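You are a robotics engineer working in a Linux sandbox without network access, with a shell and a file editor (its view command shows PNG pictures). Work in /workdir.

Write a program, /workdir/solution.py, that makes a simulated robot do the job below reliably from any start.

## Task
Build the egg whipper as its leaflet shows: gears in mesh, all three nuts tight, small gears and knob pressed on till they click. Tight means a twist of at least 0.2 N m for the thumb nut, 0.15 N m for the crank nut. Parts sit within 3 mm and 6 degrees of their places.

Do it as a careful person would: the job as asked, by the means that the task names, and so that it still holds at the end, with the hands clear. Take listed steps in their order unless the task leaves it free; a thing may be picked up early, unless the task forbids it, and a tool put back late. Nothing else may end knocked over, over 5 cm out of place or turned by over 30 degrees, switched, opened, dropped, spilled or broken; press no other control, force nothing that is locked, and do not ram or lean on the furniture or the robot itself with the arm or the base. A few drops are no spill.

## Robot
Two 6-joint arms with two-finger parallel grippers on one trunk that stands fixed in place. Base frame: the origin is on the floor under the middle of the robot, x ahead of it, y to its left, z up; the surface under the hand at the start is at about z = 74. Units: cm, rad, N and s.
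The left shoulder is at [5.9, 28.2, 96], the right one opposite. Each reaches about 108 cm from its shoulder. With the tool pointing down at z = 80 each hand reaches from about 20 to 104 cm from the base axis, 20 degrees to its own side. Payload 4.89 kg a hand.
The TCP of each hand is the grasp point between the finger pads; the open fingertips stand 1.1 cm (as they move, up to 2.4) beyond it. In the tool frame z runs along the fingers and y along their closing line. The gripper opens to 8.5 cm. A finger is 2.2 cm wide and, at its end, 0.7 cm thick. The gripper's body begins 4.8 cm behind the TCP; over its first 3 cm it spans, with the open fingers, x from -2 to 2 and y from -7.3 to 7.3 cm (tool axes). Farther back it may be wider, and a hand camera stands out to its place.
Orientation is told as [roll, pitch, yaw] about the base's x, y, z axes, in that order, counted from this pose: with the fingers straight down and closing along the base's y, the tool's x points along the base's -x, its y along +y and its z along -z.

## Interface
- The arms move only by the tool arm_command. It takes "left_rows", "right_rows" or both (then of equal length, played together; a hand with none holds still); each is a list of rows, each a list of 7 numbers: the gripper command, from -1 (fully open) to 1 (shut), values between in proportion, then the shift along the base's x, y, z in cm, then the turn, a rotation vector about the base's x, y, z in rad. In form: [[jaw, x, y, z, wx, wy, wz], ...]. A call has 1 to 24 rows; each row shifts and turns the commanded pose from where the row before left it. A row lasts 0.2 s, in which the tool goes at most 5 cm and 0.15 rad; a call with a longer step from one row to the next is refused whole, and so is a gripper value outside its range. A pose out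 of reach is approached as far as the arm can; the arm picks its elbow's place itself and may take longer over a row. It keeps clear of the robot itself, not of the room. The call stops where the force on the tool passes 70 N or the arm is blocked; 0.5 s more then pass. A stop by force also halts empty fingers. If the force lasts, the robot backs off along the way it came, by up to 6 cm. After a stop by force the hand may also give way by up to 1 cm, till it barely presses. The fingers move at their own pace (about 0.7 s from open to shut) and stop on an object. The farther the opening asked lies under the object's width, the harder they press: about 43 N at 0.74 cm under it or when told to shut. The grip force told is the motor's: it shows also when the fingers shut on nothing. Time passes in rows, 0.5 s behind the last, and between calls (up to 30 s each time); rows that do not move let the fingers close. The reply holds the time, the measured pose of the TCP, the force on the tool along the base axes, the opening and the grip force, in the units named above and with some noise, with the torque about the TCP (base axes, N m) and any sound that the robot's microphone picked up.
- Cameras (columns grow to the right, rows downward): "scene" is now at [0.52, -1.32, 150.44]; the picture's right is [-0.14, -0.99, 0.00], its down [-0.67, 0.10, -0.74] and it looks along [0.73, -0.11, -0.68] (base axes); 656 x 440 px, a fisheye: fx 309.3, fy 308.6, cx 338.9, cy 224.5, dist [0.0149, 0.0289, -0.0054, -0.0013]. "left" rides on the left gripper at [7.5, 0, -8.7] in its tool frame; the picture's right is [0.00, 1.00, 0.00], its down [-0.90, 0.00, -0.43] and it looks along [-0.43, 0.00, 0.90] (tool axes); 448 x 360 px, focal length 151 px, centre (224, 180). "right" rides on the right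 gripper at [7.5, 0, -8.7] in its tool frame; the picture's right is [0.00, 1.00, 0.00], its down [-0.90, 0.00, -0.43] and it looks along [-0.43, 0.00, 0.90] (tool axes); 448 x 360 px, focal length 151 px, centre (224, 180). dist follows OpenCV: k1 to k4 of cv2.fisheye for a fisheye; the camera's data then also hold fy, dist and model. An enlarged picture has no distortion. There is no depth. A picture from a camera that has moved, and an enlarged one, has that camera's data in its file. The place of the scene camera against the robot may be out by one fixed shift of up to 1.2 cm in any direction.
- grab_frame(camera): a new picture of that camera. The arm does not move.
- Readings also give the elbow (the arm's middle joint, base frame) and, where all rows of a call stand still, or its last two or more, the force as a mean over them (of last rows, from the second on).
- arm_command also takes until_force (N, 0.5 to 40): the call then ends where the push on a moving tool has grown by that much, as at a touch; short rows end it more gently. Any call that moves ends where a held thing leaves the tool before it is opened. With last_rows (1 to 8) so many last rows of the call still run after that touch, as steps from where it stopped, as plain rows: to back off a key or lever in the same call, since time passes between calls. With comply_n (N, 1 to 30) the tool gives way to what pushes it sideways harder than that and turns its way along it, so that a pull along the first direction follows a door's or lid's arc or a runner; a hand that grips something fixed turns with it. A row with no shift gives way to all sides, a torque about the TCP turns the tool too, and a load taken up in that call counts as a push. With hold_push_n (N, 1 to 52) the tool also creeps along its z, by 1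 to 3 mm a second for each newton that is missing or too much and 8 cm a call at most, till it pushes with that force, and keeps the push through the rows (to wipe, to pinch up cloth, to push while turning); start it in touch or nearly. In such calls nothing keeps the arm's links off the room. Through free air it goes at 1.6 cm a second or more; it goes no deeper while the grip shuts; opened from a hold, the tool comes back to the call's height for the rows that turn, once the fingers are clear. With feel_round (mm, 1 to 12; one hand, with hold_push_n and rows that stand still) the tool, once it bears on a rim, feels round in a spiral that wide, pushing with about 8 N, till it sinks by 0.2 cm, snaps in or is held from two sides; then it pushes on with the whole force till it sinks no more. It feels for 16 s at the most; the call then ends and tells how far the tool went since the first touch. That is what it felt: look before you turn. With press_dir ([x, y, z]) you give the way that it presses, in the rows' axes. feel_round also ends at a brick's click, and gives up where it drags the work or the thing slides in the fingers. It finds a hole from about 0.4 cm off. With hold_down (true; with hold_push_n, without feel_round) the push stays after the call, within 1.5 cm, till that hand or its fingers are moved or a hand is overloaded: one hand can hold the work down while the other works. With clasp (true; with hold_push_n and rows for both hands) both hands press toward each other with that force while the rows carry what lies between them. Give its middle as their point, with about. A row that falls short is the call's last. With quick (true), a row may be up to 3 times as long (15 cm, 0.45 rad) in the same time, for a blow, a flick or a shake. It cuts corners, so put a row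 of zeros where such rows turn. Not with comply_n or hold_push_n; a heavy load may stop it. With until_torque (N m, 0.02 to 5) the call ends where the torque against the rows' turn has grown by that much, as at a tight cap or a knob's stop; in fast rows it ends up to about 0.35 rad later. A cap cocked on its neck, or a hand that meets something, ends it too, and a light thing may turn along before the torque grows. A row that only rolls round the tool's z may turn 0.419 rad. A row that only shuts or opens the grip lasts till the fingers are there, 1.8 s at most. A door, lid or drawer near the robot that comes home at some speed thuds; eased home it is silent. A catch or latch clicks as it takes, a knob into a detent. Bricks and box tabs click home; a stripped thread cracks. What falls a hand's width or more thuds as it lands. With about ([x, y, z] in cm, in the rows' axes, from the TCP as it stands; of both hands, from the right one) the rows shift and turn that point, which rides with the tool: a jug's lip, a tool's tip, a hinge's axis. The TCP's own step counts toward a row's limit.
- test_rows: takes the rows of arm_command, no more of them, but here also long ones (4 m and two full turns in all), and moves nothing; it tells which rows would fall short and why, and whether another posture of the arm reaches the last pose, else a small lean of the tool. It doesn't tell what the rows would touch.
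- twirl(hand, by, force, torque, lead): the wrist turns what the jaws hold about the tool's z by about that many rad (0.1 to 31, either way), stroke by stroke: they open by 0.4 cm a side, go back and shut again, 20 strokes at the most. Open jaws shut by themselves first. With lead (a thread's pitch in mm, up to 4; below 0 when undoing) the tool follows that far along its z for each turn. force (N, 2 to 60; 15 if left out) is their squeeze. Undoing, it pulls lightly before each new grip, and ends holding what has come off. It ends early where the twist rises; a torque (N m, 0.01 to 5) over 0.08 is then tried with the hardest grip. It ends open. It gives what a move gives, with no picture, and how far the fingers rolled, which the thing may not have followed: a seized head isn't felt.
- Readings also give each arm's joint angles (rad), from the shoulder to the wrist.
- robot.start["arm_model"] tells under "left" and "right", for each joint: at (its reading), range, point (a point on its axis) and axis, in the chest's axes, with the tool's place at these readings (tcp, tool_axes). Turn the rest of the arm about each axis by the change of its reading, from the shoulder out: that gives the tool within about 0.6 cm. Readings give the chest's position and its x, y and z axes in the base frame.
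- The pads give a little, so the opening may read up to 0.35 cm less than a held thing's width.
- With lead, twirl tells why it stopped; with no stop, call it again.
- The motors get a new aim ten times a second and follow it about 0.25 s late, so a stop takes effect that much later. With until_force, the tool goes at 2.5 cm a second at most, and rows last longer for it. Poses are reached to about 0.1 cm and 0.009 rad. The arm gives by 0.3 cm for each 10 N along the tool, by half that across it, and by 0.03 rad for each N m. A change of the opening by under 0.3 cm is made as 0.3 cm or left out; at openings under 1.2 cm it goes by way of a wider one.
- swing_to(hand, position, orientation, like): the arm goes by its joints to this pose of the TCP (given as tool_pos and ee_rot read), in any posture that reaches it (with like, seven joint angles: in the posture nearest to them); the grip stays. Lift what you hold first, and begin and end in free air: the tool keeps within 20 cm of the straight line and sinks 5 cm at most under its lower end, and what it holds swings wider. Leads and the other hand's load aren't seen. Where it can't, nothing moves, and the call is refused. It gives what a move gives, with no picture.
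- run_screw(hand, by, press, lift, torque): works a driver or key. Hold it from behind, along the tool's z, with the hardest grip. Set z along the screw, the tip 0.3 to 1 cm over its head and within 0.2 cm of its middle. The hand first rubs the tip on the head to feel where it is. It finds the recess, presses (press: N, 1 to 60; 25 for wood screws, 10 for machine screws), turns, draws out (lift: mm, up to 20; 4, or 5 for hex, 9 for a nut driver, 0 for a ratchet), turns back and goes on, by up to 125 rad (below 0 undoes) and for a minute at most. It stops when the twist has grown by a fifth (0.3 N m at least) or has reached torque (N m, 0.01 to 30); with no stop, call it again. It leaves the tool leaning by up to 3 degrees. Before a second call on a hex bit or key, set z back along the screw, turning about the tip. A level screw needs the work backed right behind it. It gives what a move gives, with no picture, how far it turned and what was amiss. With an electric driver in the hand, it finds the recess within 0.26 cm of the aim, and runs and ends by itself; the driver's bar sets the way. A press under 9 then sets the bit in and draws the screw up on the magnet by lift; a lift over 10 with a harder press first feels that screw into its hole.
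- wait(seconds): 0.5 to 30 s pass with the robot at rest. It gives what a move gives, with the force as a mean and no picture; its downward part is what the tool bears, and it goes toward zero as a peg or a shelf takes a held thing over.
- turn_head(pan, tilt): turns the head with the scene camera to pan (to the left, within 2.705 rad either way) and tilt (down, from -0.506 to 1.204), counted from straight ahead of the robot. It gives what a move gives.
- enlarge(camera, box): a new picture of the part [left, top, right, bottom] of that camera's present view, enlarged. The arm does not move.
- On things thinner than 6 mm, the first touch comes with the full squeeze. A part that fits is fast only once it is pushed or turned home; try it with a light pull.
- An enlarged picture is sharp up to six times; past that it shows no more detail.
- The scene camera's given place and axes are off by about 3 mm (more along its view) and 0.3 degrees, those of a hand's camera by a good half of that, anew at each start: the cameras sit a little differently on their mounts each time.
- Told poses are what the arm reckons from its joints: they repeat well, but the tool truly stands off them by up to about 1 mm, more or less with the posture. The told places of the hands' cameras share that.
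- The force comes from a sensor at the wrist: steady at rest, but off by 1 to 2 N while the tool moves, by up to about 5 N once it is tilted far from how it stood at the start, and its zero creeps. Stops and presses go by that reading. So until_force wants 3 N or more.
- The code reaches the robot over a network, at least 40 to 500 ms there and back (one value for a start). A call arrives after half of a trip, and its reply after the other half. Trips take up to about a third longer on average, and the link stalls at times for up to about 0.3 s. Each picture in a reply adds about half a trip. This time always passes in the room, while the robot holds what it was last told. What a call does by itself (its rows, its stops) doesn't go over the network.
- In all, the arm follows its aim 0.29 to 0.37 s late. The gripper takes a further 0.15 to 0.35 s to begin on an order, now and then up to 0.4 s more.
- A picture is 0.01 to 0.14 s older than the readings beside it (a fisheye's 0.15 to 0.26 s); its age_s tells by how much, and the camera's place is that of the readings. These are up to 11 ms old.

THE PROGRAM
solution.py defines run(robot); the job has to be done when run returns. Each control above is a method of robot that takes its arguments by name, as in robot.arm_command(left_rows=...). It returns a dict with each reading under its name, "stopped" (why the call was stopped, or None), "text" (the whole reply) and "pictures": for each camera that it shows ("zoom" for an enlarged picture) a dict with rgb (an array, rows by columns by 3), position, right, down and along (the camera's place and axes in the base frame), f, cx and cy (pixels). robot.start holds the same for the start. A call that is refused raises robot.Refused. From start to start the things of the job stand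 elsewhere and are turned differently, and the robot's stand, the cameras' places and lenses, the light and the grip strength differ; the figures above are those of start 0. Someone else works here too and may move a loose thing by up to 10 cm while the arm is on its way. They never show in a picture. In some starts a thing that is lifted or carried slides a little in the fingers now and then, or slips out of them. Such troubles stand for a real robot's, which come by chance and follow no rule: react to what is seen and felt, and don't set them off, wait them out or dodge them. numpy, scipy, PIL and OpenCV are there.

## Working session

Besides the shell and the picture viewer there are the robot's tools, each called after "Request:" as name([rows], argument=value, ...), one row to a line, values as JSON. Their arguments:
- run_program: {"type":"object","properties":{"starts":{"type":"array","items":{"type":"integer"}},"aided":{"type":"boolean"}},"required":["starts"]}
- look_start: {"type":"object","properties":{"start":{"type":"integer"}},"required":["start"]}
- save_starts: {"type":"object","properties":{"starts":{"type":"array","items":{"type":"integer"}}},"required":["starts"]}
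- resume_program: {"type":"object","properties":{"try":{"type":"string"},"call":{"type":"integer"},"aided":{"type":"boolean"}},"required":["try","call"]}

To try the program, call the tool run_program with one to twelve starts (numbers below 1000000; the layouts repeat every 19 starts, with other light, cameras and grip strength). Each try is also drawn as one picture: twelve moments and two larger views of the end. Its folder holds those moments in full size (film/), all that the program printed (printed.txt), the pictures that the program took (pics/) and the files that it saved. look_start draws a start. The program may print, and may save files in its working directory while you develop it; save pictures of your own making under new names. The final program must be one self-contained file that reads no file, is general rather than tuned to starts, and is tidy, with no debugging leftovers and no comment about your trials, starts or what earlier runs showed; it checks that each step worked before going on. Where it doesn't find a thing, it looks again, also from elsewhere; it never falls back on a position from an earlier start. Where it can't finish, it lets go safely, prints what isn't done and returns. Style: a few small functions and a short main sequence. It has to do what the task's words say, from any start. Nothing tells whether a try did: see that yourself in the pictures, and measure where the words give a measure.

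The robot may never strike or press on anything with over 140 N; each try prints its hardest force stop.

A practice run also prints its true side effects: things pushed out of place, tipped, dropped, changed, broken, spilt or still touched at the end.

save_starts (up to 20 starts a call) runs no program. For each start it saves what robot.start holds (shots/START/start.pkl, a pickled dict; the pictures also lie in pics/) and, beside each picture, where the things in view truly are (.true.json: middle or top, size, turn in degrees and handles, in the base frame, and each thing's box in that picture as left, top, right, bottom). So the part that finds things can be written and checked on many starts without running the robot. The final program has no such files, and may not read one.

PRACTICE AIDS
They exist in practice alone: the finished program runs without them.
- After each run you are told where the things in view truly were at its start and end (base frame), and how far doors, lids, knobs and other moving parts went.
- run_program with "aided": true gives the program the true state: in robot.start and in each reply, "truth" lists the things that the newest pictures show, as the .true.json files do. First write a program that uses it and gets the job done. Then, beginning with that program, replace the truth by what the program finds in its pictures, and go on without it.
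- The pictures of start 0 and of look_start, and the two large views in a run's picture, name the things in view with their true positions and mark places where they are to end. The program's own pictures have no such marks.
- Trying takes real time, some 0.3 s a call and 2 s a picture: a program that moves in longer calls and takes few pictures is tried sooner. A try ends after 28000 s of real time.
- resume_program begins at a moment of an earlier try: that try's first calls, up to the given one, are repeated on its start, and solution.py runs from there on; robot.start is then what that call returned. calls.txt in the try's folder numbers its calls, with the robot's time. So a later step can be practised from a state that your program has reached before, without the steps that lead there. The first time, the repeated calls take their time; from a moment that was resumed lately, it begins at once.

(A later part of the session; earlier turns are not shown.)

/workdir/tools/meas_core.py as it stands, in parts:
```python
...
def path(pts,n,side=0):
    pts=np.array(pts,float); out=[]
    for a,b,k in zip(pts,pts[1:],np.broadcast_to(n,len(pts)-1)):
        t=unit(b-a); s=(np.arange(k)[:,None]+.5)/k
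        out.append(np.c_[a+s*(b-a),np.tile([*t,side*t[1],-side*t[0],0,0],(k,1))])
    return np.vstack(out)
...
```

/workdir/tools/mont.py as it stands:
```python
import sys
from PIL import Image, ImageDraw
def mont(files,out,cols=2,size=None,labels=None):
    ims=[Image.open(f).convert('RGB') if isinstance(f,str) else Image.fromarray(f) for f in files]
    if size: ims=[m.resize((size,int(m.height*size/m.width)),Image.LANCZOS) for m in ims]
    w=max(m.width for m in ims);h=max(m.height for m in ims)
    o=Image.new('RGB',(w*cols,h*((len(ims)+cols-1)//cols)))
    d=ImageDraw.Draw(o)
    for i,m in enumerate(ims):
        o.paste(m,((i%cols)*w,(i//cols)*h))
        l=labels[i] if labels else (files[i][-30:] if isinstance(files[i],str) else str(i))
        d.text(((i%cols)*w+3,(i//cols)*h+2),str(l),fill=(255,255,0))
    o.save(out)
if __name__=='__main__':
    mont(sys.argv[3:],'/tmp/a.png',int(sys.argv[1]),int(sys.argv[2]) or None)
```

View /tmp/a.png

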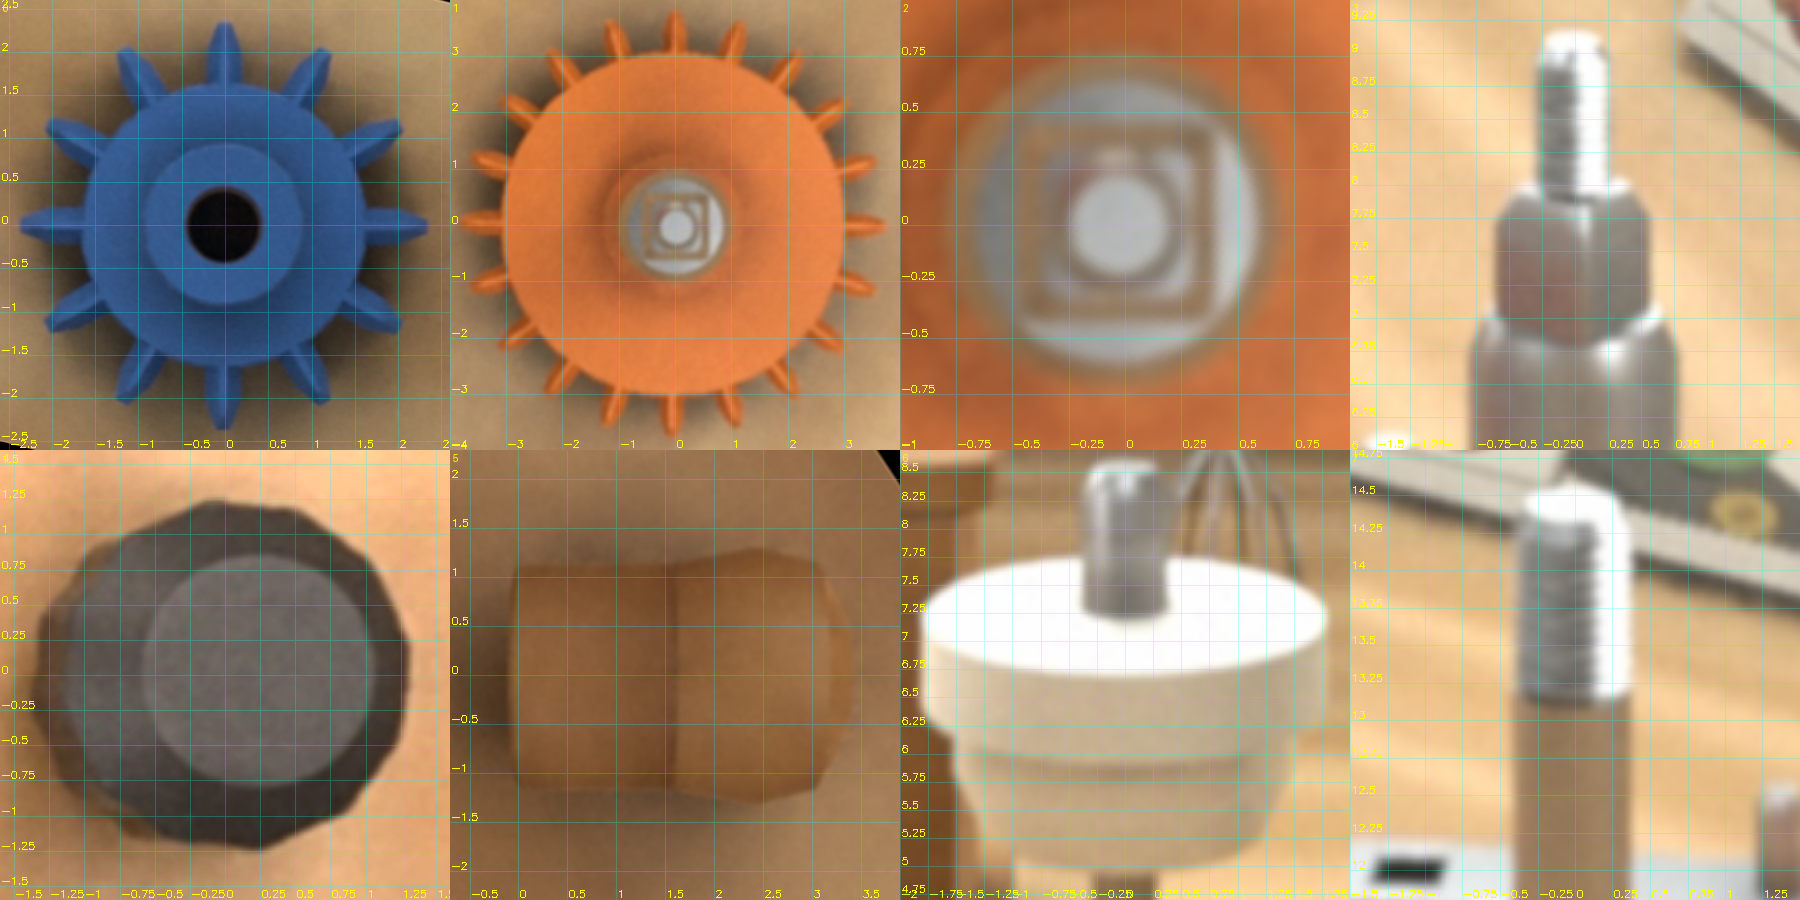

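Request:
run_program(starts=[19,20,21,22,23,24,25,26,27,28], aided=true)

```text
start 19: the program ran to its end; ended at 25 s after 21 calls; force stops 0; side effects: none; picture: runs/006_start19/film.png
truly, at the start (base frame, cm): whipper base middle [50.4, -4.7, 81.2], turned 104.0 degrees; whipper bowl middle [57.3, -26.9, 77.8], turned -71.0 degrees; gear deck middle [47.9, 19.6, 76.2], turned -4.0 degrees; bridge plate middle [70.0, 17.7, 75.8], turned -100.0 degrees; beater middle [85.7, -41.4, 78.2], turned 165.0 degrees; beater middle [63.9, -39.7, 78.2], turned 174.0 degrees; large gear middle [71.4, -10.2, 78.5], turned 31.0 degrees; spacer sleeve middle [60.8, 35.2, 75.3], turned -49.0 degrees; spacer sleeve middle [45.0, 30.0, 75.3], turned -47.0 degrees; crank arm middle [71.3, 0.9, 75.2], turned -61.0 degrees; funnel middle [95.5, -29.4, 77.3], turned -68.0 degrees; yolk strainer middle [82.7, -34.4, 74.9], turned 80.0 degrees; small gear middle [38.3, -26.9, 74.8], turned -76.0 degrees; small gear middle [42.5, -35.1, 74.8], turned 21.0 degrees; thumb nut middle [79.0, 27.4, 74.8], turned -52.0 degrees; thumb nut middle [42.3, 40.8, 74.8], turned 52.0 degrees
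truly, at the end (base frame, cm): whipper base middle [50.4, -4.7, 81.2], turned 104.0 degrees; whipper bowl middle [57.3, -26.9, 77.8], turned -71.0 degrees; gear deck middle [47.9, 19.6, 76.2], turned -4.0 degrees; bridge plate middle [70.0, 17.7, 75.8], turned -100.0 degrees; beater middle [85.7, -41.4, 78.2], turned 165.0 degrees; beater middle [63.9, -39.7, 78.2], turned 174.0 degrees; large gear middle [71.4, -10.2, 78.5], turned 31.0 degrees; spacer sleeve middle [60.8, 35.2, 75.3], turned -49.0 degrees; spacer sleeve middle [45.0, 30.0, 75.3], turned -47.0 degrees; crank arm middle [71.3, 0.9, 75.2], turned -61.0 degrees; funnel middle [95.5, -29.4, 77.3], turned -68.0 degrees; yolk strainer middle [82.7, -34.4, 74.9], turned 80.0 degrees; small gear middle [38.3, -26.9, 74.8], turned -76.0 degrees; small gear middle [42.5, -35.1, 74.8], turned 21.0 degrees; thumb nut middle [79.0, 27.4, 74.8], turned -52.0 degrees; thumb nut middle [42.3, 40.8, 74.8], turned 52.0 degrees

start 20: the program ran to its end; ended at 29 s after 21 calls; force stops 0; side effects: none; picture: runs/006_start20/film.png
truly, at the start (base frame, cm): whipper base middle [52.9, -2.2, 81.2], turned 73.0 degrees; whipper bowl middle [62.7, -34.3, 77.8], turned 94.0 degrees; gear deck middle [77.1, 41.5, 75.2], turned -29.0 degrees; bridge plate middle [74.7, 18.3, 75.8], turned -91.0 degrees; beater middle [60.0, -18.4, 78.2], turned 110.0 degrees; beater middle [85.0, -24.7, 78.2], turned 165.0 degrees; large gear middle [74.6, -2.5, 78.5], turned 92.0 degrees; spacer sleeve middle [36.2, 6.3, 75.3], turned 83.0 degrees; spacer sleeve middle [38.8, 22.8, 75.3], turned -74.0 degrees; crank arm middle [88.3, 19.6, 75.2], turned 170.0 degrees; funnel middle [88.9, -40.5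, 77.3], turned -63.0 degrees; yolk strainer middle [90.1, -52.4, 74.9], turned 96.0 degrees; small gear middle [51.5, -23.6, 74.8], turned -7.0 degrees; small gear middle [69.2, -15.1, 74.8], turned -176.0 degrees; thumb nut middle [58.4, 30.8, 74.8], turned -15.0 degrees; thumb nut middle [45.5, 23.9, 74.8], turned -144.0 degrees
truly, at the end (base frame, cm): whipper base middle [52.9, -2.2, 81.2], turned 73.0 degrees; whipper bowl middle [62.7, -34.3, 77.8], turned 94.0 degrees; gear deck middle [77.1, 41.5, 75.2], turned -29.0 degrees; bridge plate middle [74.7, 18.3, 75.8], turned -91.0 degrees; beater middle [60.0, -18.4, 78.2], turned 110.0 degrees; beater middle [85.0, -24.7, 78.2], turned 165.0 degrees; large gear middle [74.6, -2.5, 78.5], turned 92.0 degrees; spacer sleeve middle [36.2, 6.3, 75.3], turned 83.0 degrees; spacer sleeve middle [38.8, 22.8, 75.3], turned -74.0 degrees; crank arm middle [88.3, 19.6, 75.2], turned 170.0 degrees; funnel middle [88.9, -40.5, 77.3], turned -63.0 degrees; yolk strainer middle [90.1, -52.4, 74.9], turned 96.0 degrees; small gear middle [51.5, -23.6, 74.8], turned -7.0 degrees; small gear middle [69.2, -15.1, 74.8], turned -176.0 degrees; thumb nut middle [58.4, 30.8, 74.8], turned -15.0 degrees; thumb nut middle [45.5, 23.9, 74.8], turned -144.0 degrees

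start 21: the program ran to its end; ended at 26 s after 21 calls; force stops 0; side effects: none; picture: runs/006_start21/film.png
truly, at the start (base frame, cm): whipper base middle [59.2, -5.1, 81.2], turned 177.0 degrees; whipper bowl middle [53.8, -23.7, 77.8], turned -7.0 degrees; gear deck middle [54.5, 18.8, 76.6], turned 9.0 degrees; bridge plate middle [79.0, 16.6, 75.8], turned -85.0 degrees; beater middle [88.6, -5.6, 78.2], turned 70.0 degrees; beater middle [68.6, -25.9, 78.2], turned -19.0 degrees; large gear middle [78.8, -11.5, 78.5], turned -114.0 degrees; spacer sleeve middle [63.9, 29.8, 75.3], turned -134.0 degrees; spacer sleeve middle [83.8, 35.4, 75.3], turned -48.0 degrees; crank arm middle [92.1, 26.9, 75.2], turned -12.0 degrees; funnel middle [97.8, -31.1, 77.3], turned -42.0 degrees; yolk strainer middle [103.8, -40.8, 74.9], turned -92.0 degrees; small gear middle [66.3, -40.3, 74.8], turned 34.0 degrees; small gear middle [54.5, -37.4, 74.8], turned 67.0 degrees; thumb nut middle [90.4, 41.0, 74.8], turned -25.0 degrees; crank knob middle [86.5, 2.0, 75.2], turned -164.0 degrees
truly, at the end (base frame, cm): whipper base middle [59.2, -5.1, 81.2], turned 177.0 degrees; whipper bowl middle [53.8, -23.7, 77.8], turned -7.0 degrees; gear deck middle [54.5, 18.8, 76.6], turned 9.0 degrees; bridge plate middle [79.0, 16.6, 75.8], turned -85.0 degrees; beater middle [88.6, -5.6, 78.2], turned 70.0 degrees; beater middle [68.6, -25.9, 78.2], turned -19.0 degrees; large gear middle [78.8, -11.5, 78.5], turned -114.0 degrees; spacer sleeve middle [63.9, 29.8, 75.3], turned -134.0 degrees; spacer sleeve middle [83.8, 35.4, 75.3], turned -48.0 degrees; crank arm middle [92.1, 26.9, 75.2], turned -12.0 degrees; funnel middle [97.8, -31.1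, 77.3], turned -42.0 degrees; yolk strainer middle [103.8, -40.8, 74.9], turned -92.0 degrees; small gear middle [66.3, -40.3, 74.8], turned 34.0 degrees; small gear middle [54.5, -37.4, 74.8], turned 67.0 degrees; thumb nut middle [90.4, 41.0, 74.8], turned -25.0 degrees; crank nut middle [83.5, -2.8, 74.8], turned 91.0 degrees

start 22: the program ran to its end; ended at 22 s after 21 calls; force stops 0; side effects: none; picture: runs/006_start22/film.png
truly, at the start (base frame, cm): whipper base middle [58.5, 5.0, 81.2], turned -94.0 degrees; whipper bowl middle [57.7, -18.4, 77.8], turned -87.0 degrees; gear deck middle [48.4, 32.3, 76.5], turned 33.0 degrees; bridge plate middle [64.9, 33.8, 75.8], turned -71.0 degrees; beater middle [75.4, -32.7, 78.2], turned -164.0 degrees; beater middle [54.3, -32.8, 78.2], turned 179.0 degrees; large gear middle [73.9, -1.4, 78.5], turned -83.0 degrees; spacer sleeve middle [43.1, 49.3, 75.3], turned 85.0 degrees; spacer sleeve middle [54.7, 52.3, 75.3], turned 98.0 degrees; crank arm middle [85.6, 31.6, 75.2], turned 57.0 degrees; funnel middle [45.9, -36.9, 77.3], turned 11.0 degrees; yolk strainer middle [81.0, -42.7, 74.9], turned 25.0 degrees; small gear middle [43.0, 6.0, 74.8], turned -113.0 degrees; small gear middle [39.8, -11.6, 74.8], turned 44.0 degrees; thumb nut middle [48.3, 49.1, 74.8], turned -2.0 degrees; crank nut middle [72.1, 8.0, 74.8], turned 111.0 degrees
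truly, at the end (base frame, cm): whipper base middle [58.5, 5.0, 81.2], turned -94.0 degrees; whipper bowl middle [57.7, -18.4, 77.8], turned -87.0 degrees; gear deck middle [48.4, 32.3, 76.5], turned 33.0 degrees; bridge plate middle [64.9, 33.8, 75.8], turned -71.0 degrees; beater middle [75.4, -32.7, 78.2], turned -164.0 degrees; beater middle [54.3, -32.8, 78.2], turned 179.0 degrees; large gear middle [73.9, -1.4, 78.5], turned -83.0 degrees; spacer sleeve middle [43.1, 49.3, 75.3], turned 85.0 degrees; spacer sleeve middle [54.7, 52.3, 75.3], turned 98.0 degrees; crank arm middle [85.6, 31.6, 75.2], turned 57.0 degrees; funnel middle [45.9, -36.9, 77.3], turned 11.0 degrees; yolk strainer middle [81.0, -42.7, 74.9], turned 25.0 degrees; small gear middle [43.0, 6.0, 74.8], turned -113.0 degrees; small gear middle [39.8, -11.6, 74.8], turned 44.0 degrees; thumb nut middle [48.3, 49.1, 74.8], turned -2.0 degrees; crank nut middle [72.1, 8.0, 74.8], turned 111.0 degrees

start 23: the program ran to its end; ended at 23 s after 21 calls; force stops 0; side effects: none; picture: runs/006_start23/film.png
truly, at the start (base frame, cm): whipper base middle [51.7, 1.6, 81.2], turned 148.0 degrees; whipper bowl middle [55.6, -21.2, 77.8], turned -82.0 degrees; gear deck middle [50.2, 26.1, 76.6], turned -26.0 degrees; bridge plate middle [69.6, 23.8, 75.8], turned -93.0 degrees; beater middle [88.0, -27.4, 78.2], turned 46.0 degrees; beater middle [62.8, -35.6, 78.2], turned -136.0 degrees; large gear middle [76.7, -6.4, 78.5], turned 121.0 degrees; spacer sleeve middle [86.2, 33.8, 75.3], turned 54.0 degrees; spacer sleeve middle [79.2, 23.2, 75.3], turned 44.0 degrees; crank arm middle [74.7, 4.4, 75.2], turned 180.0 degrees; funnel middle [72.4, -33.7, 80.1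], turned -93.0 degrees; yolk strainer middle [82.8, -38.5, 74.9], turned -166.0 degrees; small gear middle [38.7, -24.7, 74.8], turned 24.0 degrees; small gear middle [91.0, -41.3, 74.8], turned -74.0 degrees; thumb nut middle [80.6, 43.8, 74.8], turned 143.0 degrees; thumb nut middle [62.8, 42.2, 74.8], turned -177.0 degrees
truly, at the end (base frame, cm): whipper base middle [51.7, 1.6, 81.2], turned 148.0 degrees; whipper bowl middle [55.6, -21.2, 77.8], turned -82.0 degrees; gear deck middle [50.2, 26.1, 76.6], turned -26.0 degrees; bridge plate middle [69.6, 23.8, 75.8], turned -93.0 degrees; beater middle [88.0, -27.4, 78.2], turned 46.0 degrees; beater middle [62.8, -35.6, 78.2], turned -136.0 degrees; large gear middle [76.7, -6.4, 78.5], turned 121.0 degrees; spacer sleeve middle [86.2, 33.8, 75.3], turned 54.0 degrees; spacer sleeve middle [79.2, 23.2, 75.3], turned 44.0 degrees; crank arm middle [74.7, 4.4, 75.2], turned 180.0 degrees; funnel middle [72.4, -33.7, 80.1], turned -93.0 degrees; yolk strainer middle [82.8, -38.5, 74.9], turned -166.0 degrees; small gear middle [38.7, -24.7, 74.8], turned 24.0 degrees; small gear middle [91.0, -41.3, 74.8], turned -74.0 degrees; thumb nut middle [80.6, 43.8, 74.8], turned 143.0 degrees; thumb nut middle [62.8, 42.2, 74.8], turned -177.0 degrees

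start 24: the program ran to its end; ended at 28 s after 21 calls; force stops 0; side effects: none; picture: runs/006_start24/film.png
truly, at the start (base frame, cm): whipper base middle [46.1, -10.5, 81.2], turned -3.0 degrees; whipper bowl middle [62.4, -38.3, 77.8], turned -67.0 degrees; gear deck middle [62.5, 11.2, 76.6], turned -97.0 degrees; bridge plate middle [75.5, 9.7, 75.8], turned -97.0 degrees; beater middle [73.9, -51.7, 78.2], turned -155.0 degrees; beater middle [63.0, -25.8, 78.2], turned -67.0 degrees; large gear middle [81.1, -20.8, 78.5], turned -163.0 degrees; spacer sleeve middle [51.5, 28.5, 75.3], turned 60.0 degrees; spacer sleeve middle [75.8, 30.3, 75.3], turned 144.0 degrees; crank arm middle [67.3, -14.6, 75.2], turned 141.0 degrees; funnel middle [77.4, -43.1, 80.1], turned -88.0 degrees; yolk strainer middle [87.6, -52.1, 74.9], turned 121.0 degrees; small gear middle [54.9, -52.2, 74.8], turned 164.0 degrees; small gear middle [52.0, -24.4, 74.8], turned 57.0 degrees; thumb nut middle [95.8, 13.7, 74.8], turned -114.0 degrees; thumb nut middle [49.3, 3.0, 74.8], turned -175.0 degrees
truly, at the end (base frame, cm): whipper base middle [46.1, -10.5, 81.2], turned -3.0 degrees; whipper bowl middle [62.4, -38.3, 77.8], turned -67.0 degrees; gear deck middle [62.5, 11.2, 76.6], turned -97.0 degrees; bridge plate middle [75.5, 9.7, 75.8], turned -97.0 degrees; beater middle [73.9, -51.7, 78.2], turned -155.0 degrees; beater middle [63.0, -25.8, 78.2], turned -67.0 degrees; large gear middle [81.1, -20.8, 78.5], turned -163.0 degrees; spacer sleeve middle [51.5, 28.5, 75.3], turned 60.0 degrees; spacer sleeve middle [75.8, 30.3, 75.3], turned 144.0 degrees; crank arm middle [67.3, -14.6, 75.2], turned 141.0 degrees; funnel middle [77.4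, -43.1, 80.1], turned -88.0 degrees; yolk strainer middle [87.6, -52.1, 74.9], turned 121.0 degrees; small gear middle [54.9, -52.2, 74.8], turned 164.0 degrees; small gear middle [52.0, -24.4, 74.8], turned 57.0 degrees; thumb nut middle [95.8, 13.7, 74.8], turned -114.0 degrees; thumb nut middle [49.3, 3.0, 74.8], turned -175.0 degrees

start 25: the program ran to its end; ended at 25 s after 21 calls; force stops 0; side effects: none; picture: runs/006_start25/film.png
truly, at the start (base frame, cm): whipper base middle [68.1, -5.3, 81.2], turned -96.0 degrees; whipper bowl middle [65.6, -25.0, 77.8], turned -90.0 degrees; gear deck middle [55.5, 17.4, 76.1], turned -12.0 degrees; bridge plate middle [81.5, 20.3, 75.8], turned -90.0 degrees; beater middle [88.2, -45.8, 78.2], turned 54.0 degrees; beater middle [70.0, -42.2, 78.2], turned -156.0 degrees; large gear middle [87.1, -11.6, 78.5], turned 44.0 degrees; spacer sleeve middle [79.7, 35.0, 75.3], turned 26.0 degrees; spacer sleeve middle [61.2, 38.6, 75.3], turned 101.0 degrees; crank arm middle [85.0, 4.2, 75.2], turned 100.0 degrees; funnel middle [83.5, -36.7, 80.1], turned -106.0 degrees; yolk strainer middle [104.9, -46.2, 74.9], turned -63.0 degrees; small gear middle [45.8, -31.1, 74.8], turned -163.0 degrees; small gear middle [96.8, -37.4, 74.8], turned 75.0 degrees; thumb nut middle [42.0, 29.9, 74.8], turned 18.0 degrees; thumb nut middle [60.1, 30.9, 74.8], turned 78.0 degrees
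truly, at the end (base frame, cm): whipper base middle [68.1, -5.3, 81.2], turned -96.0 degrees; whipper bowl middle [65.6, -25.0, 77.8], turned -90.0 degrees; gear deck middle [55.5, 17.4, 76.1], turned -12.0 degrees; bridge plate middle [81.5, 20.3, 75.8], turned -90.0 degrees; beater middle [88.2, -45.8, 78.2], turned 54.0 degrees; beater middle [70.0, -42.2, 78.2], turned -156.0 degrees; large gear middle [87.1, -11.6, 78.5], turned 44.0 degrees; spacer sleeve middle [79.7, 35.0, 75.3], turned 26.0 degrees; spacer sleeve middle [61.2, 38.6, 75.3], turned 101.0 degrees; crank arm middle [85.0, 4.2, 75.2], turned 100.0 degrees; funnel middle [83.5, -36.7, 80.1], turned -106.0 degrees; yolk strainer middle [104.9, -46.2, 74.9], turned -63.0 degrees; small gear middle [45.8, -31.1, 74.8], turned -163.0 degrees; small gear middle [96.8, -37.4, 74.8], turned 75.0 degrees; thumb nut middle [42.0, 29.9, 74.8], turned 18.0 degrees; thumb nut middle [60.1, 30.9, 74.8], turned 78.0 degrees

start 26: the program ran to its end; ended at 24 s after 21 calls; force stops 0; side effects: none; picture: runs/006_start26/film.png
truly, at the start (base frame, cm): whipper base middle [52.5, -5.0, 81.2], turned -172.0 degrees; whipper bowl middle [46.7, -23.9, 77.8], turned 18.0 degrees; gear deck middle [38.1, 23.9, 76.0], turned 78.0 degrees; bridge plate middle [64.7, 21.3, 75.8], turned -96.0 degrees; beater middle [83.6, -30.7, 78.2], turned 99.0 degrees; beater middle [37.0, -37.6, 78.2], turned -140.0 degrees; large gear middle [73.6, -9.1, 78.5], turned 13.0 degrees; spacer sleeve middle [47.1, 38.1, 75.3], turned -176.0 degrees; spacer sleeve middle [71.9, 32.8, 75.3], turned -27.0 degrees; crank arm middle [67.1, 3.2, 75.2], turned 82.0 degrees; funnel middle [79.7, -48.6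, 77.3], turned 151.0 degrees; yolk strainer middle [93.6, -43.3, 74.9], turned -134.0 degrees; small gear middle [64.2, -24.3, 74.8], turned -6.0 degrees; small gear middle [62.0, -41.3, 74.8], turned 144.0 degrees; thumb nut middle [79.4, 29.4, 74.8], turned -37.0 degrees; thumb nut middle [46.0, 46.4, 74.8], turned -1.0 degrees
truly, at the end (base frame, cm): whipper base middle [52.5, -5.0, 81.2], turned -172.0 degrees; whipper bowl middle [46.7, -23.9, 77.8], turned 18.0 degrees; gear deck middle [38.1, 23.9, 76.0], turned 78.0 degrees; bridge plate middle [64.7, 21.3, 75.8], turned -96.0 degrees; beater middle [83.6, -30.7, 78.2], turned 99.0 degrees; beater middle [37.0, -37.6, 78.2], turned -140.0 degrees; large gear middle [73.6, -9.1, 78.5], turned 13.0 degrees; spacer sleeve middle [47.1, 38.1, 75.3], turned -176.0 degrees; spacer sleeve middle [71.9, 32.8, 75.3], turned -27.0 degrees; crank arm middle [67.1, 3.2, 75.2], turned 82.0 degrees; funnel middle [79.7, -48.6, 77.3], turned 151.0 degrees; yolk strainer middle [93.6, -43.3, 74.9], turned -134.0 degrees; small gear middle [64.2, -24.3, 74.8], turned -6.0 degrees; small gear middle [62.0, -41.3, 74.8], turned 144.0 degrees; thumb nut middle [79.4, 29.4, 74.8], turned -37.0 degrees; thumb nut middle [46.0, 46.4, 74.8], turned -1.0 degrees

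start 27: the program ran to its end; ended at 21 s after 21 calls; force stops 0; side effects: none; picture: runs/006_start27/film.png
truly, at the start (base frame, cm): whipper base middle [71.0, -1.5, 81.2], turned -91.0 degrees; whipper bowl middle [70.2, -21.1, 77.8], turned -85.0 degrees; gear deck middle [66.9, 25.7, 76.6], turned -86.0 degrees; bridge plate middle [79.9, 26.6, 75.8], turned -86.0 degrees; beater middle [90.3, -28.3, 78.2], turned -171.0 degrees; beater middle [90.6, -13.8, 78.2], turned -76.0 degrees; large gear middle [84.5, 8.6, 78.5], turned -92.0 degrees; spacer sleeve middle [61.2, 40.6, 75.3], turned 33.0 degrees; spacer sleeve middle [57.6, 10.7, 75.3], turned 94.0 degrees; crank arm middle [42.3, 6.4, 75.2], turned 84.0 degrees; funnel middle [58.3, -35.1, 77.3], turned 9.0 degrees; yolk strainer middle [95.3, -46.1, 74.9], turned -176.0 degrees; small gear middle [53.9, -15.7, 74.8], turned 163.0 degrees; small gear middle [66.6, -33.5, 74.8], turned -122.0 degrees; thumb nut middle [54.4, 38.3, 74.8], turned -71.0 degrees; thumb nut middle [91.1, 24.9, 74.8], turned 115.0 degrees
truly, at the end (base frame, cm): whipper base middle [71.0, -1.5, 81.2], turned -91.0 degrees; whipper bowl middle [70.2, -21.1, 77.8], turned -85.0 degrees; gear deck middle [66.9, 25.7, 76.6], turned -86.0 degrees; bridge plate middle [79.9, 26.6, 75.8], turned -86.0 degrees; beater middle [90.3, -28.3, 78.2], turned -171.0 degrees; beater middle [90.6, -13.8, 78.2], turned -76.0 degrees; large gear middle [84.5, 8.6, 78.5], turned -92.0 degrees; spacer sleeve middle [61.2, 40.6, 75.3], turned 33.0 degrees; spacer sleeve middle [57.6, 10.7, 75.3], turned 94.0 degrees; crank arm middle [42.3, 6.4, 75.2], turned 84.0 degrees; funnel middle [58.3, -35.1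, 77.3], turned 9.0 degrees; yolk strainer middle [95.3, -46.1, 74.9], turned -176.0 degrees; small gear middle [53.9, -15.7, 74.8], turned 163.0 degrees; small gear middle [66.6, -33.5, 74.8], turned -122.0 degrees; thumb nut middle [54.4, 38.3, 74.8], turned -71.0 degrees; thumb nut middle [91.1, 24.9, 74.8], turned 115.0 degrees

start 28: the program ran to its end; ended at 28 s after 21 calls; force stops 0; side effects: none; picture: runs/006_start28/film.png
truly, at the start (base frame, cm): whipper base middle [59.4, -4.1, 81.2], turned -94.0 degrees; whipper bowl middle [46.4, -24.0, 77.8], turned -99.0 degrees; gear deck middle [43.1, 35.4, 75.2], turned 91.0 degrees; bridge plate middle [75.5, 20.7, 75.8], turned -84.0 degrees; beater middle [58.3, -24.4, 78.2], turned 122.0 degrees; beater middle [86.8, -42.7, 78.2], turned -118.0 degrees; large gear middle [75.1, -4.5, 78.5], turned -104.0 degrees; spacer sleeve middle [67.1, 38.3, 75.3], turned 139.0 degrees; spacer sleeve middle [41.4, 2.3, 75.3], turned -105.0 degrees; crank arm middle [76.3, 5.1, 75.2], turned -161.0 degrees; funnel middle [63.0, -32.4, 77.3], turned -100.0 degrees; yolk strainer middle [79.0, -48.6, 74.9], turned -90.0 degrees; small gear middle [42.0, -36.2, 74.8], turned -105.0 degrees; small gear middle [94.7, -34.9, 74.8], turned 160.0 degrees; thumb nut middle [45.0, 22.4, 74.8], turned 167.0 degrees; thumb nut middle [61.8, 43.4, 74.8], turned 6.0 degrees
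truly, at the end (base frame, cm): whipper base middle [59.4, -4.1, 81.2], turned -94.0 degrees; whipper bowl middle [46.4, -24.0, 77.8], turned -99.0 degrees; gear deck middle [43.1, 35.4, 75.2], turned 91.0 degrees; bridge plate middle [75.5, 20.7, 75.8], turned -84.0 degrees; beater middle [58.3, -24.4, 78.2], turned 122.0 degrees; beater middle [86.8, -42.7, 78.2], turned -118.0 degrees; large gear middle [75.1, -4.5, 78.5], turned -104.0 degrees; spacer sleeve middle [67.1, 38.3, 75.3], turned 139.0 degrees; spacer sleeve middle [41.4, 2.3, 75.3], turned -105.0 degrees; crank arm middle [76.3, 5.1, 75.2], turned -161.0 degrees; funnel middle [63.0, -32.4, 77.3], turned -100.0 degrees; yolk strainer middle [79.0, -48.6, 74.9], turned -90.0 degrees; small gear middle [42.0, -36.2, 74.8], turned -105.0 degrees; small gear middle [94.7, -34.9, 74.8], turned 160.0 degrees; thumb nut middle [45.0, 22.4, 74.8], turned 167.0 degrees; thumb nut middle [61.8, 43.4, 74.8], turned 6.0 degrees
```

Request:
run_program(starts=[29,30,31,32,33,34,35,36,37], aided=true)

```text
start 29: the program ran to its end; ended at 24 s after 21 calls; force stops 0; side effects: none; picture: runs/007_start29/film.png
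truly, at the start (base frame, cm): whipper base middle [63.8, -5.4, 81.2], turned -86.0 degrees; whipper bowl middle [45.1, -15.9, 77.8], turned 125.0 degrees; gear deck middle [67.0, 18.9, 76.6], turned -94.0 degrees; bridge plate middle [80.1, 18.0, 75.8], turned -94.0 degrees; beater middle [58.4, -20.7, 78.2], turned 60.0 degrees; beater middle [90.0, -34.1, 78.2], turned -100.0 degrees; large gear middle [81.1, -10.4, 78.5], turned 118.0 degrees; spacer sleeve middle [48.4, 16.5, 75.3], turned -46.0 degrees; spacer sleeve middle [55.5, 21.8, 75.3], turned 131.0 degrees; crank arm middle [83.2, 2.7, 75.2], turned -86.0 degrees; funnel middle [44.1, -37.9, 77.3], turned -175.0 degrees; yolk strainer middle [84.5, -50.4, 74.9], turned -68.0 degrees; small gear middle [59.6, -34.0, 74.8], turned -27.0 degrees; small gear middle [97.2, -46.0, 74.8], turned -21.0 degrees; thumb nut middle [88.8, 20.4, 74.8], turned 0.0 degrees; thumb nut middle [93.7, 29.0, 74.8], turned 63.0 degrees
truly, at the end (base frame, cm): whipper base middle [63.8, -5.4, 81.2], turned -86.0 degrees; whipper bowl middle [45.1, -15.9, 77.8], turned 125.0 degrees; gear deck middle [67.0, 18.9, 76.6], turned -94.0 degrees; bridge plate middle [80.1, 18.0, 75.8], turned -94.0 degrees; beater middle [58.4, -20.7, 78.2], turned 60.0 degrees; beater middle [90.0, -34.1, 78.2], turned -100.0 degrees; large gear middle [81.1, -10.4, 78.5], turned 118.0 degrees; spacer sleeve middle [48.4, 16.5, 75.3], turned -46.0 degrees; spacer sleeve middle [55.5, 21.8, 75.3], turned 131.0 degrees; crank arm middle [83.2, 2.7, 75.2], turned -86.0 degrees; funnel middle [44.1, -37.9, 77.3], turned -175.0 degrees; yolk strainer middle [84.5, -50.4, 74.9], turned -68.0 degrees; small gear middle [59.6, -34.0, 74.8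], turned -27.0 degrees; small gear middle [97.2, -46.0, 74.8], turned -21.0 degrees; thumb nut middle [88.8, 20.4, 74.8], turned 0.0 degrees; thumb nut middle [93.7, 29.0, 74.8], turned 63.0 degrees

start 30: the program ran to its end; ended at 31 s after 21 calls; force stops 0; side effects: none; picture: runs/007_start30/film.png
truly, at the start (base frame, cm): whipper base middle [50.6, -5.2, 81.2], turned 97.0 degrees; whipper bowl middle [58.7, -26.8, 77.8], turned -113.0 degrees; gear deck middle [34.9, 29.4, 76.1], turned 123.0 degrees; bridge plate middle [70.0, 15.7, 75.8], turned -98.0 degrees; beater middle [41.7, -20.9, 78.2], turned -37.0 degrees; beater middle [82.2, -53.3, 78.2], turned -159.0 degrees; large gear middle [66.2, -7.7, 78.5], turned 112.0 degrees; spacer sleeve middle [33.4, 0.5, 75.3], turned -152.0 degrees; spacer sleeve middle [58.6, 32.9, 75.3], turned -19.0 degrees; crank arm middle [78.1, 20.7, 75.2], turned -102.0 degrees; funnel middle [74.0, -38.8, 80.1], turned -92.0 degrees; yolk strainer middle [88.6, -41.3, 74.9], turned -117.0 degrees; small gear middle [60.5, -40.7, 74.8], turned 134.0 degrees; small gear middle [87.2, -31.7, 74.8], turned -80.0 degrees; thumb nut middle [77.2, 29.9, 74.8], turned -132.0 degrees; thumb nut middle [65.8, 34.8, 74.8], turned 163.0 degrees
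truly, at the end (base frame, cm): whipper base middle [50.6, -5.2, 81.2], turned 97.0 degrees; whipper bowl middle [58.7, -26.8, 77.8], turned -113.0 degrees; gear deck middle [34.9, 29.4, 76.1], turned 123.0 degrees; bridge plate middle [70.0, 15.7, 75.8], turned -98.0 degrees; beater middle [41.7, -20.9, 78.2], turned -37.0 degrees; beater middle [82.2, -53.3, 78.2], turned -159.0 degrees; large gear middle [66.2, -7.7, 78.5], turned 112.0 degrees; spacer sleeve middle [33.4, 0.5, 75.3], turned -152.0 degrees; spacer sleeve middle [58.6, 32.9, 75.3], turned -19.0 degrees; crank arm middle [78.1, 20.7, 75.2], turned -102.0 degrees; funnel middle [74.0, -38.8, 80.1], turned -92.0 degrees; yolk strainer middle [88.6, -41.3, 74.9], turned -117.0 degrees; small gear middle [60.5, -40.7, 74.8], turned 134.0 degrees; small gear middle [87.2, -31.7, 74.8], turned -80.0 degrees; thumb nut middle [77.2, 29.9, 74.8], turned -132.0 degrees; thumb nut middle [65.8, 34.8, 74.8], turned 163.0 degrees

start 31: the program ran to its end; ended at 23 s after 21 calls; force stops 0; side effects: none; picture: runs/007_start31/film.png
truly, at the start (base frame, cm): whipper base middle [48.5, -9.6, 81.2], turned -11.0 degrees; whipper bowl middle [59.7, -33.3, 77.8], turned -98.0 degrees; gear deck middle [47.8, 11.4, 76.6], turned 13.0 degrees; bridge plate middle [64.9, 11.8, 75.8], turned -94.0 degrees; beater middle [73.5, -31.3, 79.0], turned -88.0 degrees; beater middle [60.4, -46.6, 78.2], turned -164.0 degrees; large gear middle [66.6, -16.8, 78.5], turned 99.0 degrees; spacer sleeve middle [44.9, 25.6, 75.3], turned 147.0 degrees; spacer sleeve middle [68.4, 25.1, 75.3], turned 32.0 degrees; crank arm middle [74.7, -2.1, 75.2], turned 70.0 degrees; funnel middle [92.9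, -46.0, 77.3], turned 175.0 degrees; yolk strainer middle [93.2, -36.4, 74.9], turned -135.0 degrees; small gear middle [36.3, -27.6, 74.8], turned -119.0 degrees; small gear middle [84.3, -36.3, 74.8], turned 48.0 degrees; thumb nut middle [70.4, 37.7, 74.8], turned -78.0 degrees; thumb nut middle [65.5, 36.9, 74.8], turned 91.0 degrees
truly, at the end (base frame, cm): whipper base middle [48.5, -9.6, 81.2], turned -11.0 degrees; whipper bowl middle [59.7, -33.3, 77.8], turned -98.0 degrees; gear deck middle [47.8, 11.4, 76.6], turned 13.0 degrees; bridge plate middle [64.9, 11.8, 75.8], turned -94.0 degrees; beater middle [73.5, -31.3, 79.0], turned -88.0 degrees; beater middle [60.4, -46.6, 78.2], turned -164.0 degrees; large gear middle [66.6, -16.8, 78.5], turned 99.0 degrees; spacer sleeve middle [44.9, 25.6, 75.3], turned 147.0 degrees; spacer sleeve middle [68.4, 25.1, 75.3], turned 32.0 degrees; crank arm middle [74.7, -2.1, 75.2], turned 70.0 degrees; funnel middle [92.9, -46.0, 77.3], turned 175.0 degrees; yolk strainer middle [93.2, -36.4, 74.9], turned -135.0 degrees; small gear middle [36.3, -27.6, 74.8], turned -119.0 degrees; small gear middle [84.3, -36.3, 74.8], turned 48.0 degrees; thumb nut middle [70.4, 37.7, 74.8], turned -78.0 degrees; thumb nut middle [65.5, 36.9, 74.8], turned 91.0 degrees

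start 32: the program ran to its end; ended at 29 s after 21 calls; force stops 0; side effects: none; picture: runs/007_start32/film.png
truly, at the start (base frame, cm): whipper base middle [52.0, -2.4, 81.2], turned 173.0 degrees; whipper bowl middle [63.6, -30.5, 77.8], turned -75.0 degrees; gear deck middle [62.7, 18.9, 76.6], turned -88.0 degrees; bridge plate middle [75.8, 19.5, 75.8], turned -88.0 degrees; beater middle [52.5, -15.7, 78.2], turned -44.0 degrees; beater middle [87.3, -54.8, 78.2], turned 1.0 degrees; large gear middle [73.5, -4.5, 78.5], turned 104.0 degrees; spacer sleeve middle [40.4, 25.2, 75.3], turned 117.0 degrees; spacer sleeve middle [52.4, 14.7, 75.3], turned -93.0 degrees; crank arm middle [65.3, 31.9, 75.2], turned -178.0 degrees; funnel middle [96.2, -32.3, 77.3], turned 74.0 degrees; yolk strainer middle [96.7, -45.7, 74.9], turned 126.0 degrees; small gear middle [49.0, -42.0, 74.8], turned -108.0 degrees; small gear middle [45.1, -27.2, 74.8], turned -104.0 degrees; thumb nut middle [49.0, 43.4, 74.8], turned -64.0 degrees; thumb nut middle [45.4, 13.7, 74.8], turned -89.0 degrees
truly, at the end (base frame, cm): whipper base middle [52.0, -2.4, 81.2], turned 173.0 degrees; whipper bowl middle [63.6, -30.5, 77.8], turned -75.0 degrees; gear deck middle [62.7, 18.9, 76.6], turned -88.0 degrees; bridge plate middle [75.8, 19.5, 75.8], turned -88.0 degrees; beater middle [52.5, -15.7, 78.2], turned -44.0 degrees; beater middle [87.3, -54.8, 78.2], turned 1.0 degrees; large gear middle [73.5, -4.5, 78.5], turned 104.0 degrees; spacer sleeve middle [40.4, 25.2, 75.3], turned 117.0 degrees; spacer sleeve middle [52.4, 14.7, 75.3], turned -93.0 degrees; crank arm middle [65.3, 31.9, 75.2], turned -178.0 degrees; funnel middle [96.2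, -32.3, 77.3], turned 74.0 degrees; yolk strainer middle [96.7, -45.7, 74.9], turned 126.0 degrees; small gear middle [49.0, -42.0, 74.8], turned -108.0 degrees; small gear middle [45.1, -27.2, 74.8], turned -104.0 degrees; thumb nut middle [49.0, 43.4, 74.8], turned -64.0 degrees; thumb nut middle [45.4, 13.7, 74.8], turned -89.0 degrees

start 33: the program ran to its end; ended at 24 s after 21 calls; force stops 0; side effects: none; picture: runs/007_start33/film.png
truly, at the start (base frame, cm): whipper base middle [66.6, -2.3, 81.2], turned -89.0 degrees; whipper bowl middle [63.1, -30.4, 77.8], turned -84.0 degrees; gear deck middle [59.0, 41.6, 75.2], turned -21.0 degrees; bridge plate middle [75.2, 19.8, 75.8], turned -91.0 degrees; beater middle [85.3, -24.9, 78.2], turned -69.0 degrees; beater middle [103.0, -33.2, 78.2], turned 174.0 degrees; large gear middle [80.2, -12.1, 78.5], turned -86.0 degrees; spacer sleeve middle [46.4, 0.1, 75.3], turned -154.0 degrees; spacer sleeve middle [50.4, 12.2, 75.3], turned -8.0 degrees; crank arm middle [81.8, 5.6, 75.2], turned 6.0 degrees; funnel middle [77.5, -34.3, 80.1], turned -90.0 degrees; yolk strainer middle [86.9, -37.7, 74.9], turned 92.0 degrees; small gear middle [41.9, -20.9, 74.8], turned -178.0 degrees; small gear middle [45.7, -10.0, 74.8], turned 53.0 degrees; thumb nut middle [93.2, 31.7, 74.8], turned -59.0 degrees; thumb nut middle [71.0, 43.4, 74.8], turned 7.0 degrees
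truly, at the end (base frame, cm): whipper base middle [66.6, -2.3, 81.2], turned -89.0 degrees; whipper bowl middle [63.1, -30.4, 77.8], turned -84.0 degrees; gear deck middle [59.0, 41.6, 75.2], turned -21.0 degrees; bridge plate middle [75.2, 19.8, 75.8], turned -91.0 degrees; beater middle [85.3, -24.9, 78.2], turned -69.0 degrees; beater middle [103.0, -33.2, 78.2], turned 174.0 degrees; large gear middle [80.2, -12.1, 78.5], turned -86.0 degrees; spacer sleeve middle [46.4, 0.1, 75.3], turned -154.0 degrees; spacer sleeve middle [50.4, 12.2, 75.3], turned -8.0 degrees; crank arm middle [81.8, 5.6, 75.2], turned 6.0 degrees; funnel middle [77.5, -34.3, 80.1], turned -90.0 degrees; yolk strainer middle [86.9, -37.7, 74.9], turned 92.0 degrees; small gear middle [41.9, -20.9, 74.8], turned -178.0 degrees; small gear middle [45.7, -10.0, 74.8], turned 53.0 degrees; thumb nut middle [93.2, 31.7, 74.8], turned -59.0 degrees; thumb nut middle [71.0, 43.4, 74.8], turned 7.0 degrees

start 34: the program ran to its end; ended at 23 s after 21 calls; force stops 0; side effects: none; picture: runs/007_start34/film.png
truly, at the start (base frame, cm): whipper base middle [61.1, -6.4, 81.2], turned -90.0 degrees; whipper bowl middle [59.7, -24.8, 77.8], turned -91.0 degrees; gear deck middle [48.4, 17.8, 76.2], turned -7.0 degrees; bridge plate middle [72.3, 20.0, 75.8], turned -93.0 degrees; beater middle [70.9, -37.9, 78.2], turned -122.0 degrees; beater middle [93.4, -30.6, 78.2], turned 5.0 degrees; large gear middle [83.0, -11.2, 78.5], turned -82.0 degrees; spacer sleeve middle [79.8, 31.8, 75.3], turned 71.0 degrees; spacer sleeve middle [68.6, 41.8, 75.3], turned 90.0 degrees; crank arm middle [74.5, 3.1, 75.2], turned 97.0 degrees; funnel middle [79.7, -34.3,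 80.1], turned -94.0 degrees; yolk strainer middle [44.0, -35.6, 74.9], turned 50.0 degrees; small gear middle [41.2, -3.0, 74.8], turned -154.0 degrees; small gear middle [101.1, -42.4, 74.8], turned -114.0 degrees; thumb nut middle [82.2, 21.7, 74.8], turned -46.0 degrees; thumb nut middle [48.5, 37.1, 74.8], turned 54.0 degrees
truly, at the end (base frame, cm): whipper base middle [61.1, -6.4, 81.2], turned -90.0 degrees; whipper bowl middle [59.7, -24.8, 77.8], turned -91.0 degrees; gear deck middle [48.4, 17.8, 76.2], turned -7.0 degrees; bridge plate middle [72.3, 20.0, 75.8], turned -93.0 degrees; beater middle [70.9, -37.9, 78.2], turned -122.0 degrees; beater middle [93.4, -30.6, 78.2], turned 5.0 degrees; large gear middle [83.0, -11.2, 78.5], turned -82.0 degrees; spacer sleeve middle [79.8, 31.8, 75.3], turned 71.0 degrees; spacer sleeve middle [68.6, 41.8, 75.3], turned 90.0 degrees; crank arm middle [74.5, 3.1, 75.2], turned 97.0 degrees; funnel middle [79.7, -34.3, 80.1], turned -94.0 degrees; yolk strainer middle [44.0, -35.6, 74.9], turned 50.0 degrees; small gear middle [41.2, -3.0, 74.8], turned -154.0 degrees; small gear middle [101.1, -42.4, 74.8], turned -114.0 degrees; thumb nut middle [82.2, 21.7, 74.8], turned -46.0 degrees; thumb nut middle [48.5, 37.1, 74.8], turned 54.0 degrees

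start 35: the program ran to its end; ended at 25 s after 21 calls; force stops 0; side effects: none; picture: runs/007_start35/film.png
truly, at the start (base frame, cm): whipper base middle [67.6, -6.0, 81.2], turned -87.0 degrees; whipper bowl middle [64.5, -29.6, 77.8], turned -96.0 degrees; gear deck middle [54.1, 13.7, 76.5], turned -178.0 degrees; bridge plate middle [74.5, 17.1, 75.8], turned -93.0 degrees; beater middle [53.4, -20.3, 78.2], turned 6.0 degrees; beater middle [42.2, -28.2, 78.2], turned -126.0 degrees; large gear middle [50.2, -10.8, 78.5], turned 17.0 degrees; spacer sleeve middle [83.8, 23.9, 75.3], turned -60.0 degrees; spacer sleeve middle [73.3, 43.9, 75.3], turned 133.0 degrees; crank arm middle [85.7, 2.4, 75.2], turned -105.0 degrees; funnel middle [91.1, -31.7, 77.3], turned 123.0 degrees; yolk strainer middle [91.8, -46.0, 74.9], turned 52.0 degrees; small gear middle [46.8, -41.8, 74.8], turned -15.0 degrees; small gear middle [61.7, -41.7, 74.8], turned 93.0 degrees; thumb nut middle [70.0, 31.7, 74.8], turned 159.0 degrees; thumb nut middle [85.9, 35.1, 74.8], turned 120.0 degrees
truly, at the end (base frame, cm): whipper base middle [67.6, -6.0, 81.2], turned -87.0 degrees; whipper bowl middle [64.5, -29.6, 77.8], turned -96.0 degrees; gear deck middle [54.1, 13.7, 76.5], turned -178.0 degrees; bridge plate middle [74.5, 17.1, 75.8], turned -93.0 degrees; beater middle [53.4, -20.3, 78.2], turned 6.0 degrees; beater middle [42.2, -28.2, 78.2], turned -126.0 degrees; large gear middle [50.2, -10.8, 78.5], turned 17.0 degrees; spacer sleeve middle [83.8, 23.9, 75.3], turned -60.0 degrees; spacer sleeve middle [73.3, 43.9, 75.3], turned 133.0 degrees; crank arm middle [85.7, 2.4, 75.2], turned -105.0 degrees; funnel middle [91.1,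 -31.7, 77.3], turned 123.0 degrees; yolk strainer middle [91.8, -46.0, 74.9], turned 52.0 degrees; small gear middle [46.8, -41.8, 74.8], turned -15.0 degrees; small gear middle [61.7, -41.7, 74.8], turned 93.0 degrees; thumb nut middle [70.0, 31.7, 74.8], turned 159.0 degrees; crank nut middle [83.1, -10.3, 74.8], turned 12.0 degrees

start 36: the program ran to its end; ended at 24 s after 21 calls; force stops 0; side effects: none; picture: runs/007_start36/film.png
truly, at the start (base frame, cm): whipper base middle [53.2, 2.1, 81.2], turned 94.0 degrees; whipper bowl middle [53.5, -20.0, 77.8], turned -107.0 degrees; gear deck middle [64.5, 25.4, 76.6], turned -86.0 degrees; bridge plate middle [77.5, 26.3, 75.8], turned -86.0 degrees; beater middle [87.0, -26.2, 78.2], turned 155.0 degrees; beater middle [75.3, 8.4, 78.2], turned 0.0 degrees; large gear middle [69.4, -4.2, 78.5], turned 101.0 degrees; spacer sleeve middle [53.8, 17.8, 75.3], turned -180.0 degrees; spacer sleeve middle [91.9, 32.1, 75.3], turned -78.0 degrees; crank arm middle [85.4, -16.5, 75.2], turned -97.0 degrees; funnel middle [80.1, -0.6, 77.3], turned -136.0 degrees; yolk strainer middle [95.0, -46.3, 74.9], turned 165.0 degrees; small gear middle [98.1, -32.6, 74.8], turned -158.0 degrees; small gear middle [59.9, -34.3, 74.8], turned 37.0 degrees; thumb nut middle [84.0, 7.2, 74.8], turned 4.0 degrees; thumb nut middle [58.9, 52.2, 74.8], turned 63.0 degrees
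truly, at the end (base frame, cm): whipper base middle [53.2, 2.1, 81.2], turned 94.0 degrees; whipper bowl middle [53.5, -20.0, 77.8], turned -107.0 degrees; gear deck middle [64.5, 25.4, 76.6], turned -86.0 degrees; bridge plate middle [77.5, 26.3, 75.8], turned -86.0 degrees; beater middle [87.0, -26.2, 78.2], turned 155.0 degrees; beater middle [75.3, 8.4, 78.2], turned 0.0 degrees; large gear middle [69.4, -4.2, 78.5], turned 101.0 degrees; spacer sleeve middle [53.8, 17.8, 75.3], turned -180.0 degrees; spacer sleeve middle [91.9, 32.1, 75.3], turned -78.0 degrees; crank arm middle [85.4, -16.5, 75.2], turned -97.0 degrees; funnel middle [80.1, -0.6, 77.3], turned -136.0 degrees; yolk strainer middle [95.0, -46.3, 74.9], turned 165.0 degrees; small gear middle [98.1, -32.6, 74.8], turned -158.0 degrees; small gear middle [59.9, -34.3, 74.8], turned 37.0 degrees; thumb nut middle [84.0, 7.2, 74.8], turned 4.0 degrees; thumb nut middle [58.9, 52.2, 74.8], turned 63.0 degrees

start 37: the program ran to its end; ended at 26 s after 21 calls; force stops 0; side effects: none; picture: runs/007_start37/film.png
truly, at the start (base frame, cm): whipper base middle [51.4, -13.3, 81.2], turned 87.0 degrees; whipper bowl middle [58.1, -33.4, 77.8], turned -102.0 degrees; gear deck middle [49.7, 6.9, 76.6], turned -174.0 degrees; bridge plate middle [67.3, 12.8, 75.8], turned -87.0 degrees; beater middle [71.2, -27.1, 79.0], turned -91.0 degrees; beater middle [62.8, -44.8, 78.2], turned 30.0 degrees; large gear middle [70.2, -14.7, 78.5], turned 34.0 degrees; spacer sleeve middle [52.0, 24.0, 75.3], turned -4.0 degrees; spacer sleeve middle [70.8, 25.4, 75.3], turned -105.0 degrees; crank arm middle [78.4, -4.9, 75.2], turned 177.0 degrees; funnel middle [71.1, -39.2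, 80.1], turned -91.0 degrees; yolk strainer middle [81.7, -39.7, 74.9], turned 17.0 degrees; small gear middle [33.4, -21.4, 74.8], turned -44.0 degrees; small gear middle [93.9, -51.3, 74.8], turned -35.0 degrees; thumb nut middle [74.6, 39.4, 74.8], turned -127.0 degrees; thumb nut middle [65.2, -1.7, 74.8], turned 51.0 degrees
truly, at the end (base frame, cm): whipper base middle [51.4, -13.3, 81.2], turned 87.0 degrees; whipper bowl middle [58.1, -33.4, 77.8], turned -102.0 degrees; gear deck middle [49.7, 6.9, 76.6], turned -174.0 degrees; bridge plate middle [67.3, 12.8, 75.8], turned -87.0 degrees; beater middle [71.2, -27.1, 79.0], turned -91.0 degrees; beater middle [62.8, -44.8, 78.2], turned 30.0 degrees; large gear middle [70.2, -14.7, 78.5], turned 34.0 degrees; spacer sleeve middle [52.0, 24.0, 75.3], turned -4.0 degrees; spacer sleeve middle [70.8, 25.4, 75.3], turned -105.0 degrees; crank arm middle [78.4, -4.9, 75.2], turned 177.0 degrees; funnel middle [71.1, -39.2, 80.1], turned -91.0 degrees; yolk strainer middle [81.7, -39.7, 74.9], turned 17.0 degrees; small gear middle [33.4, -21.4, 74.8], turned -44.0 degrees; small gear middle [93.9, -51.3, 74.8], turned -35.0 degrees; thumb nut middle [74.6, 39.4, 74.8], turned -127.0 degrees; thumb nut middle [65.2, -1.7, 74.8], turned 51.0 degrees
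```

```bash
cd /workdir; python3 - <<'E'
import sys,pickle; sys.path.insert(0,'tools')
from mont import mont
d=pickle.load(open('runs/006_start24/sv.pkl','rb'))
ks=list(d)
mont([d[k]['rgb'] for k in ks],'/tmp/a.png',4,size=450,labels=[f"{k} {d[k]['f']}" for k in ks])
E
```

```text
(no output)
```

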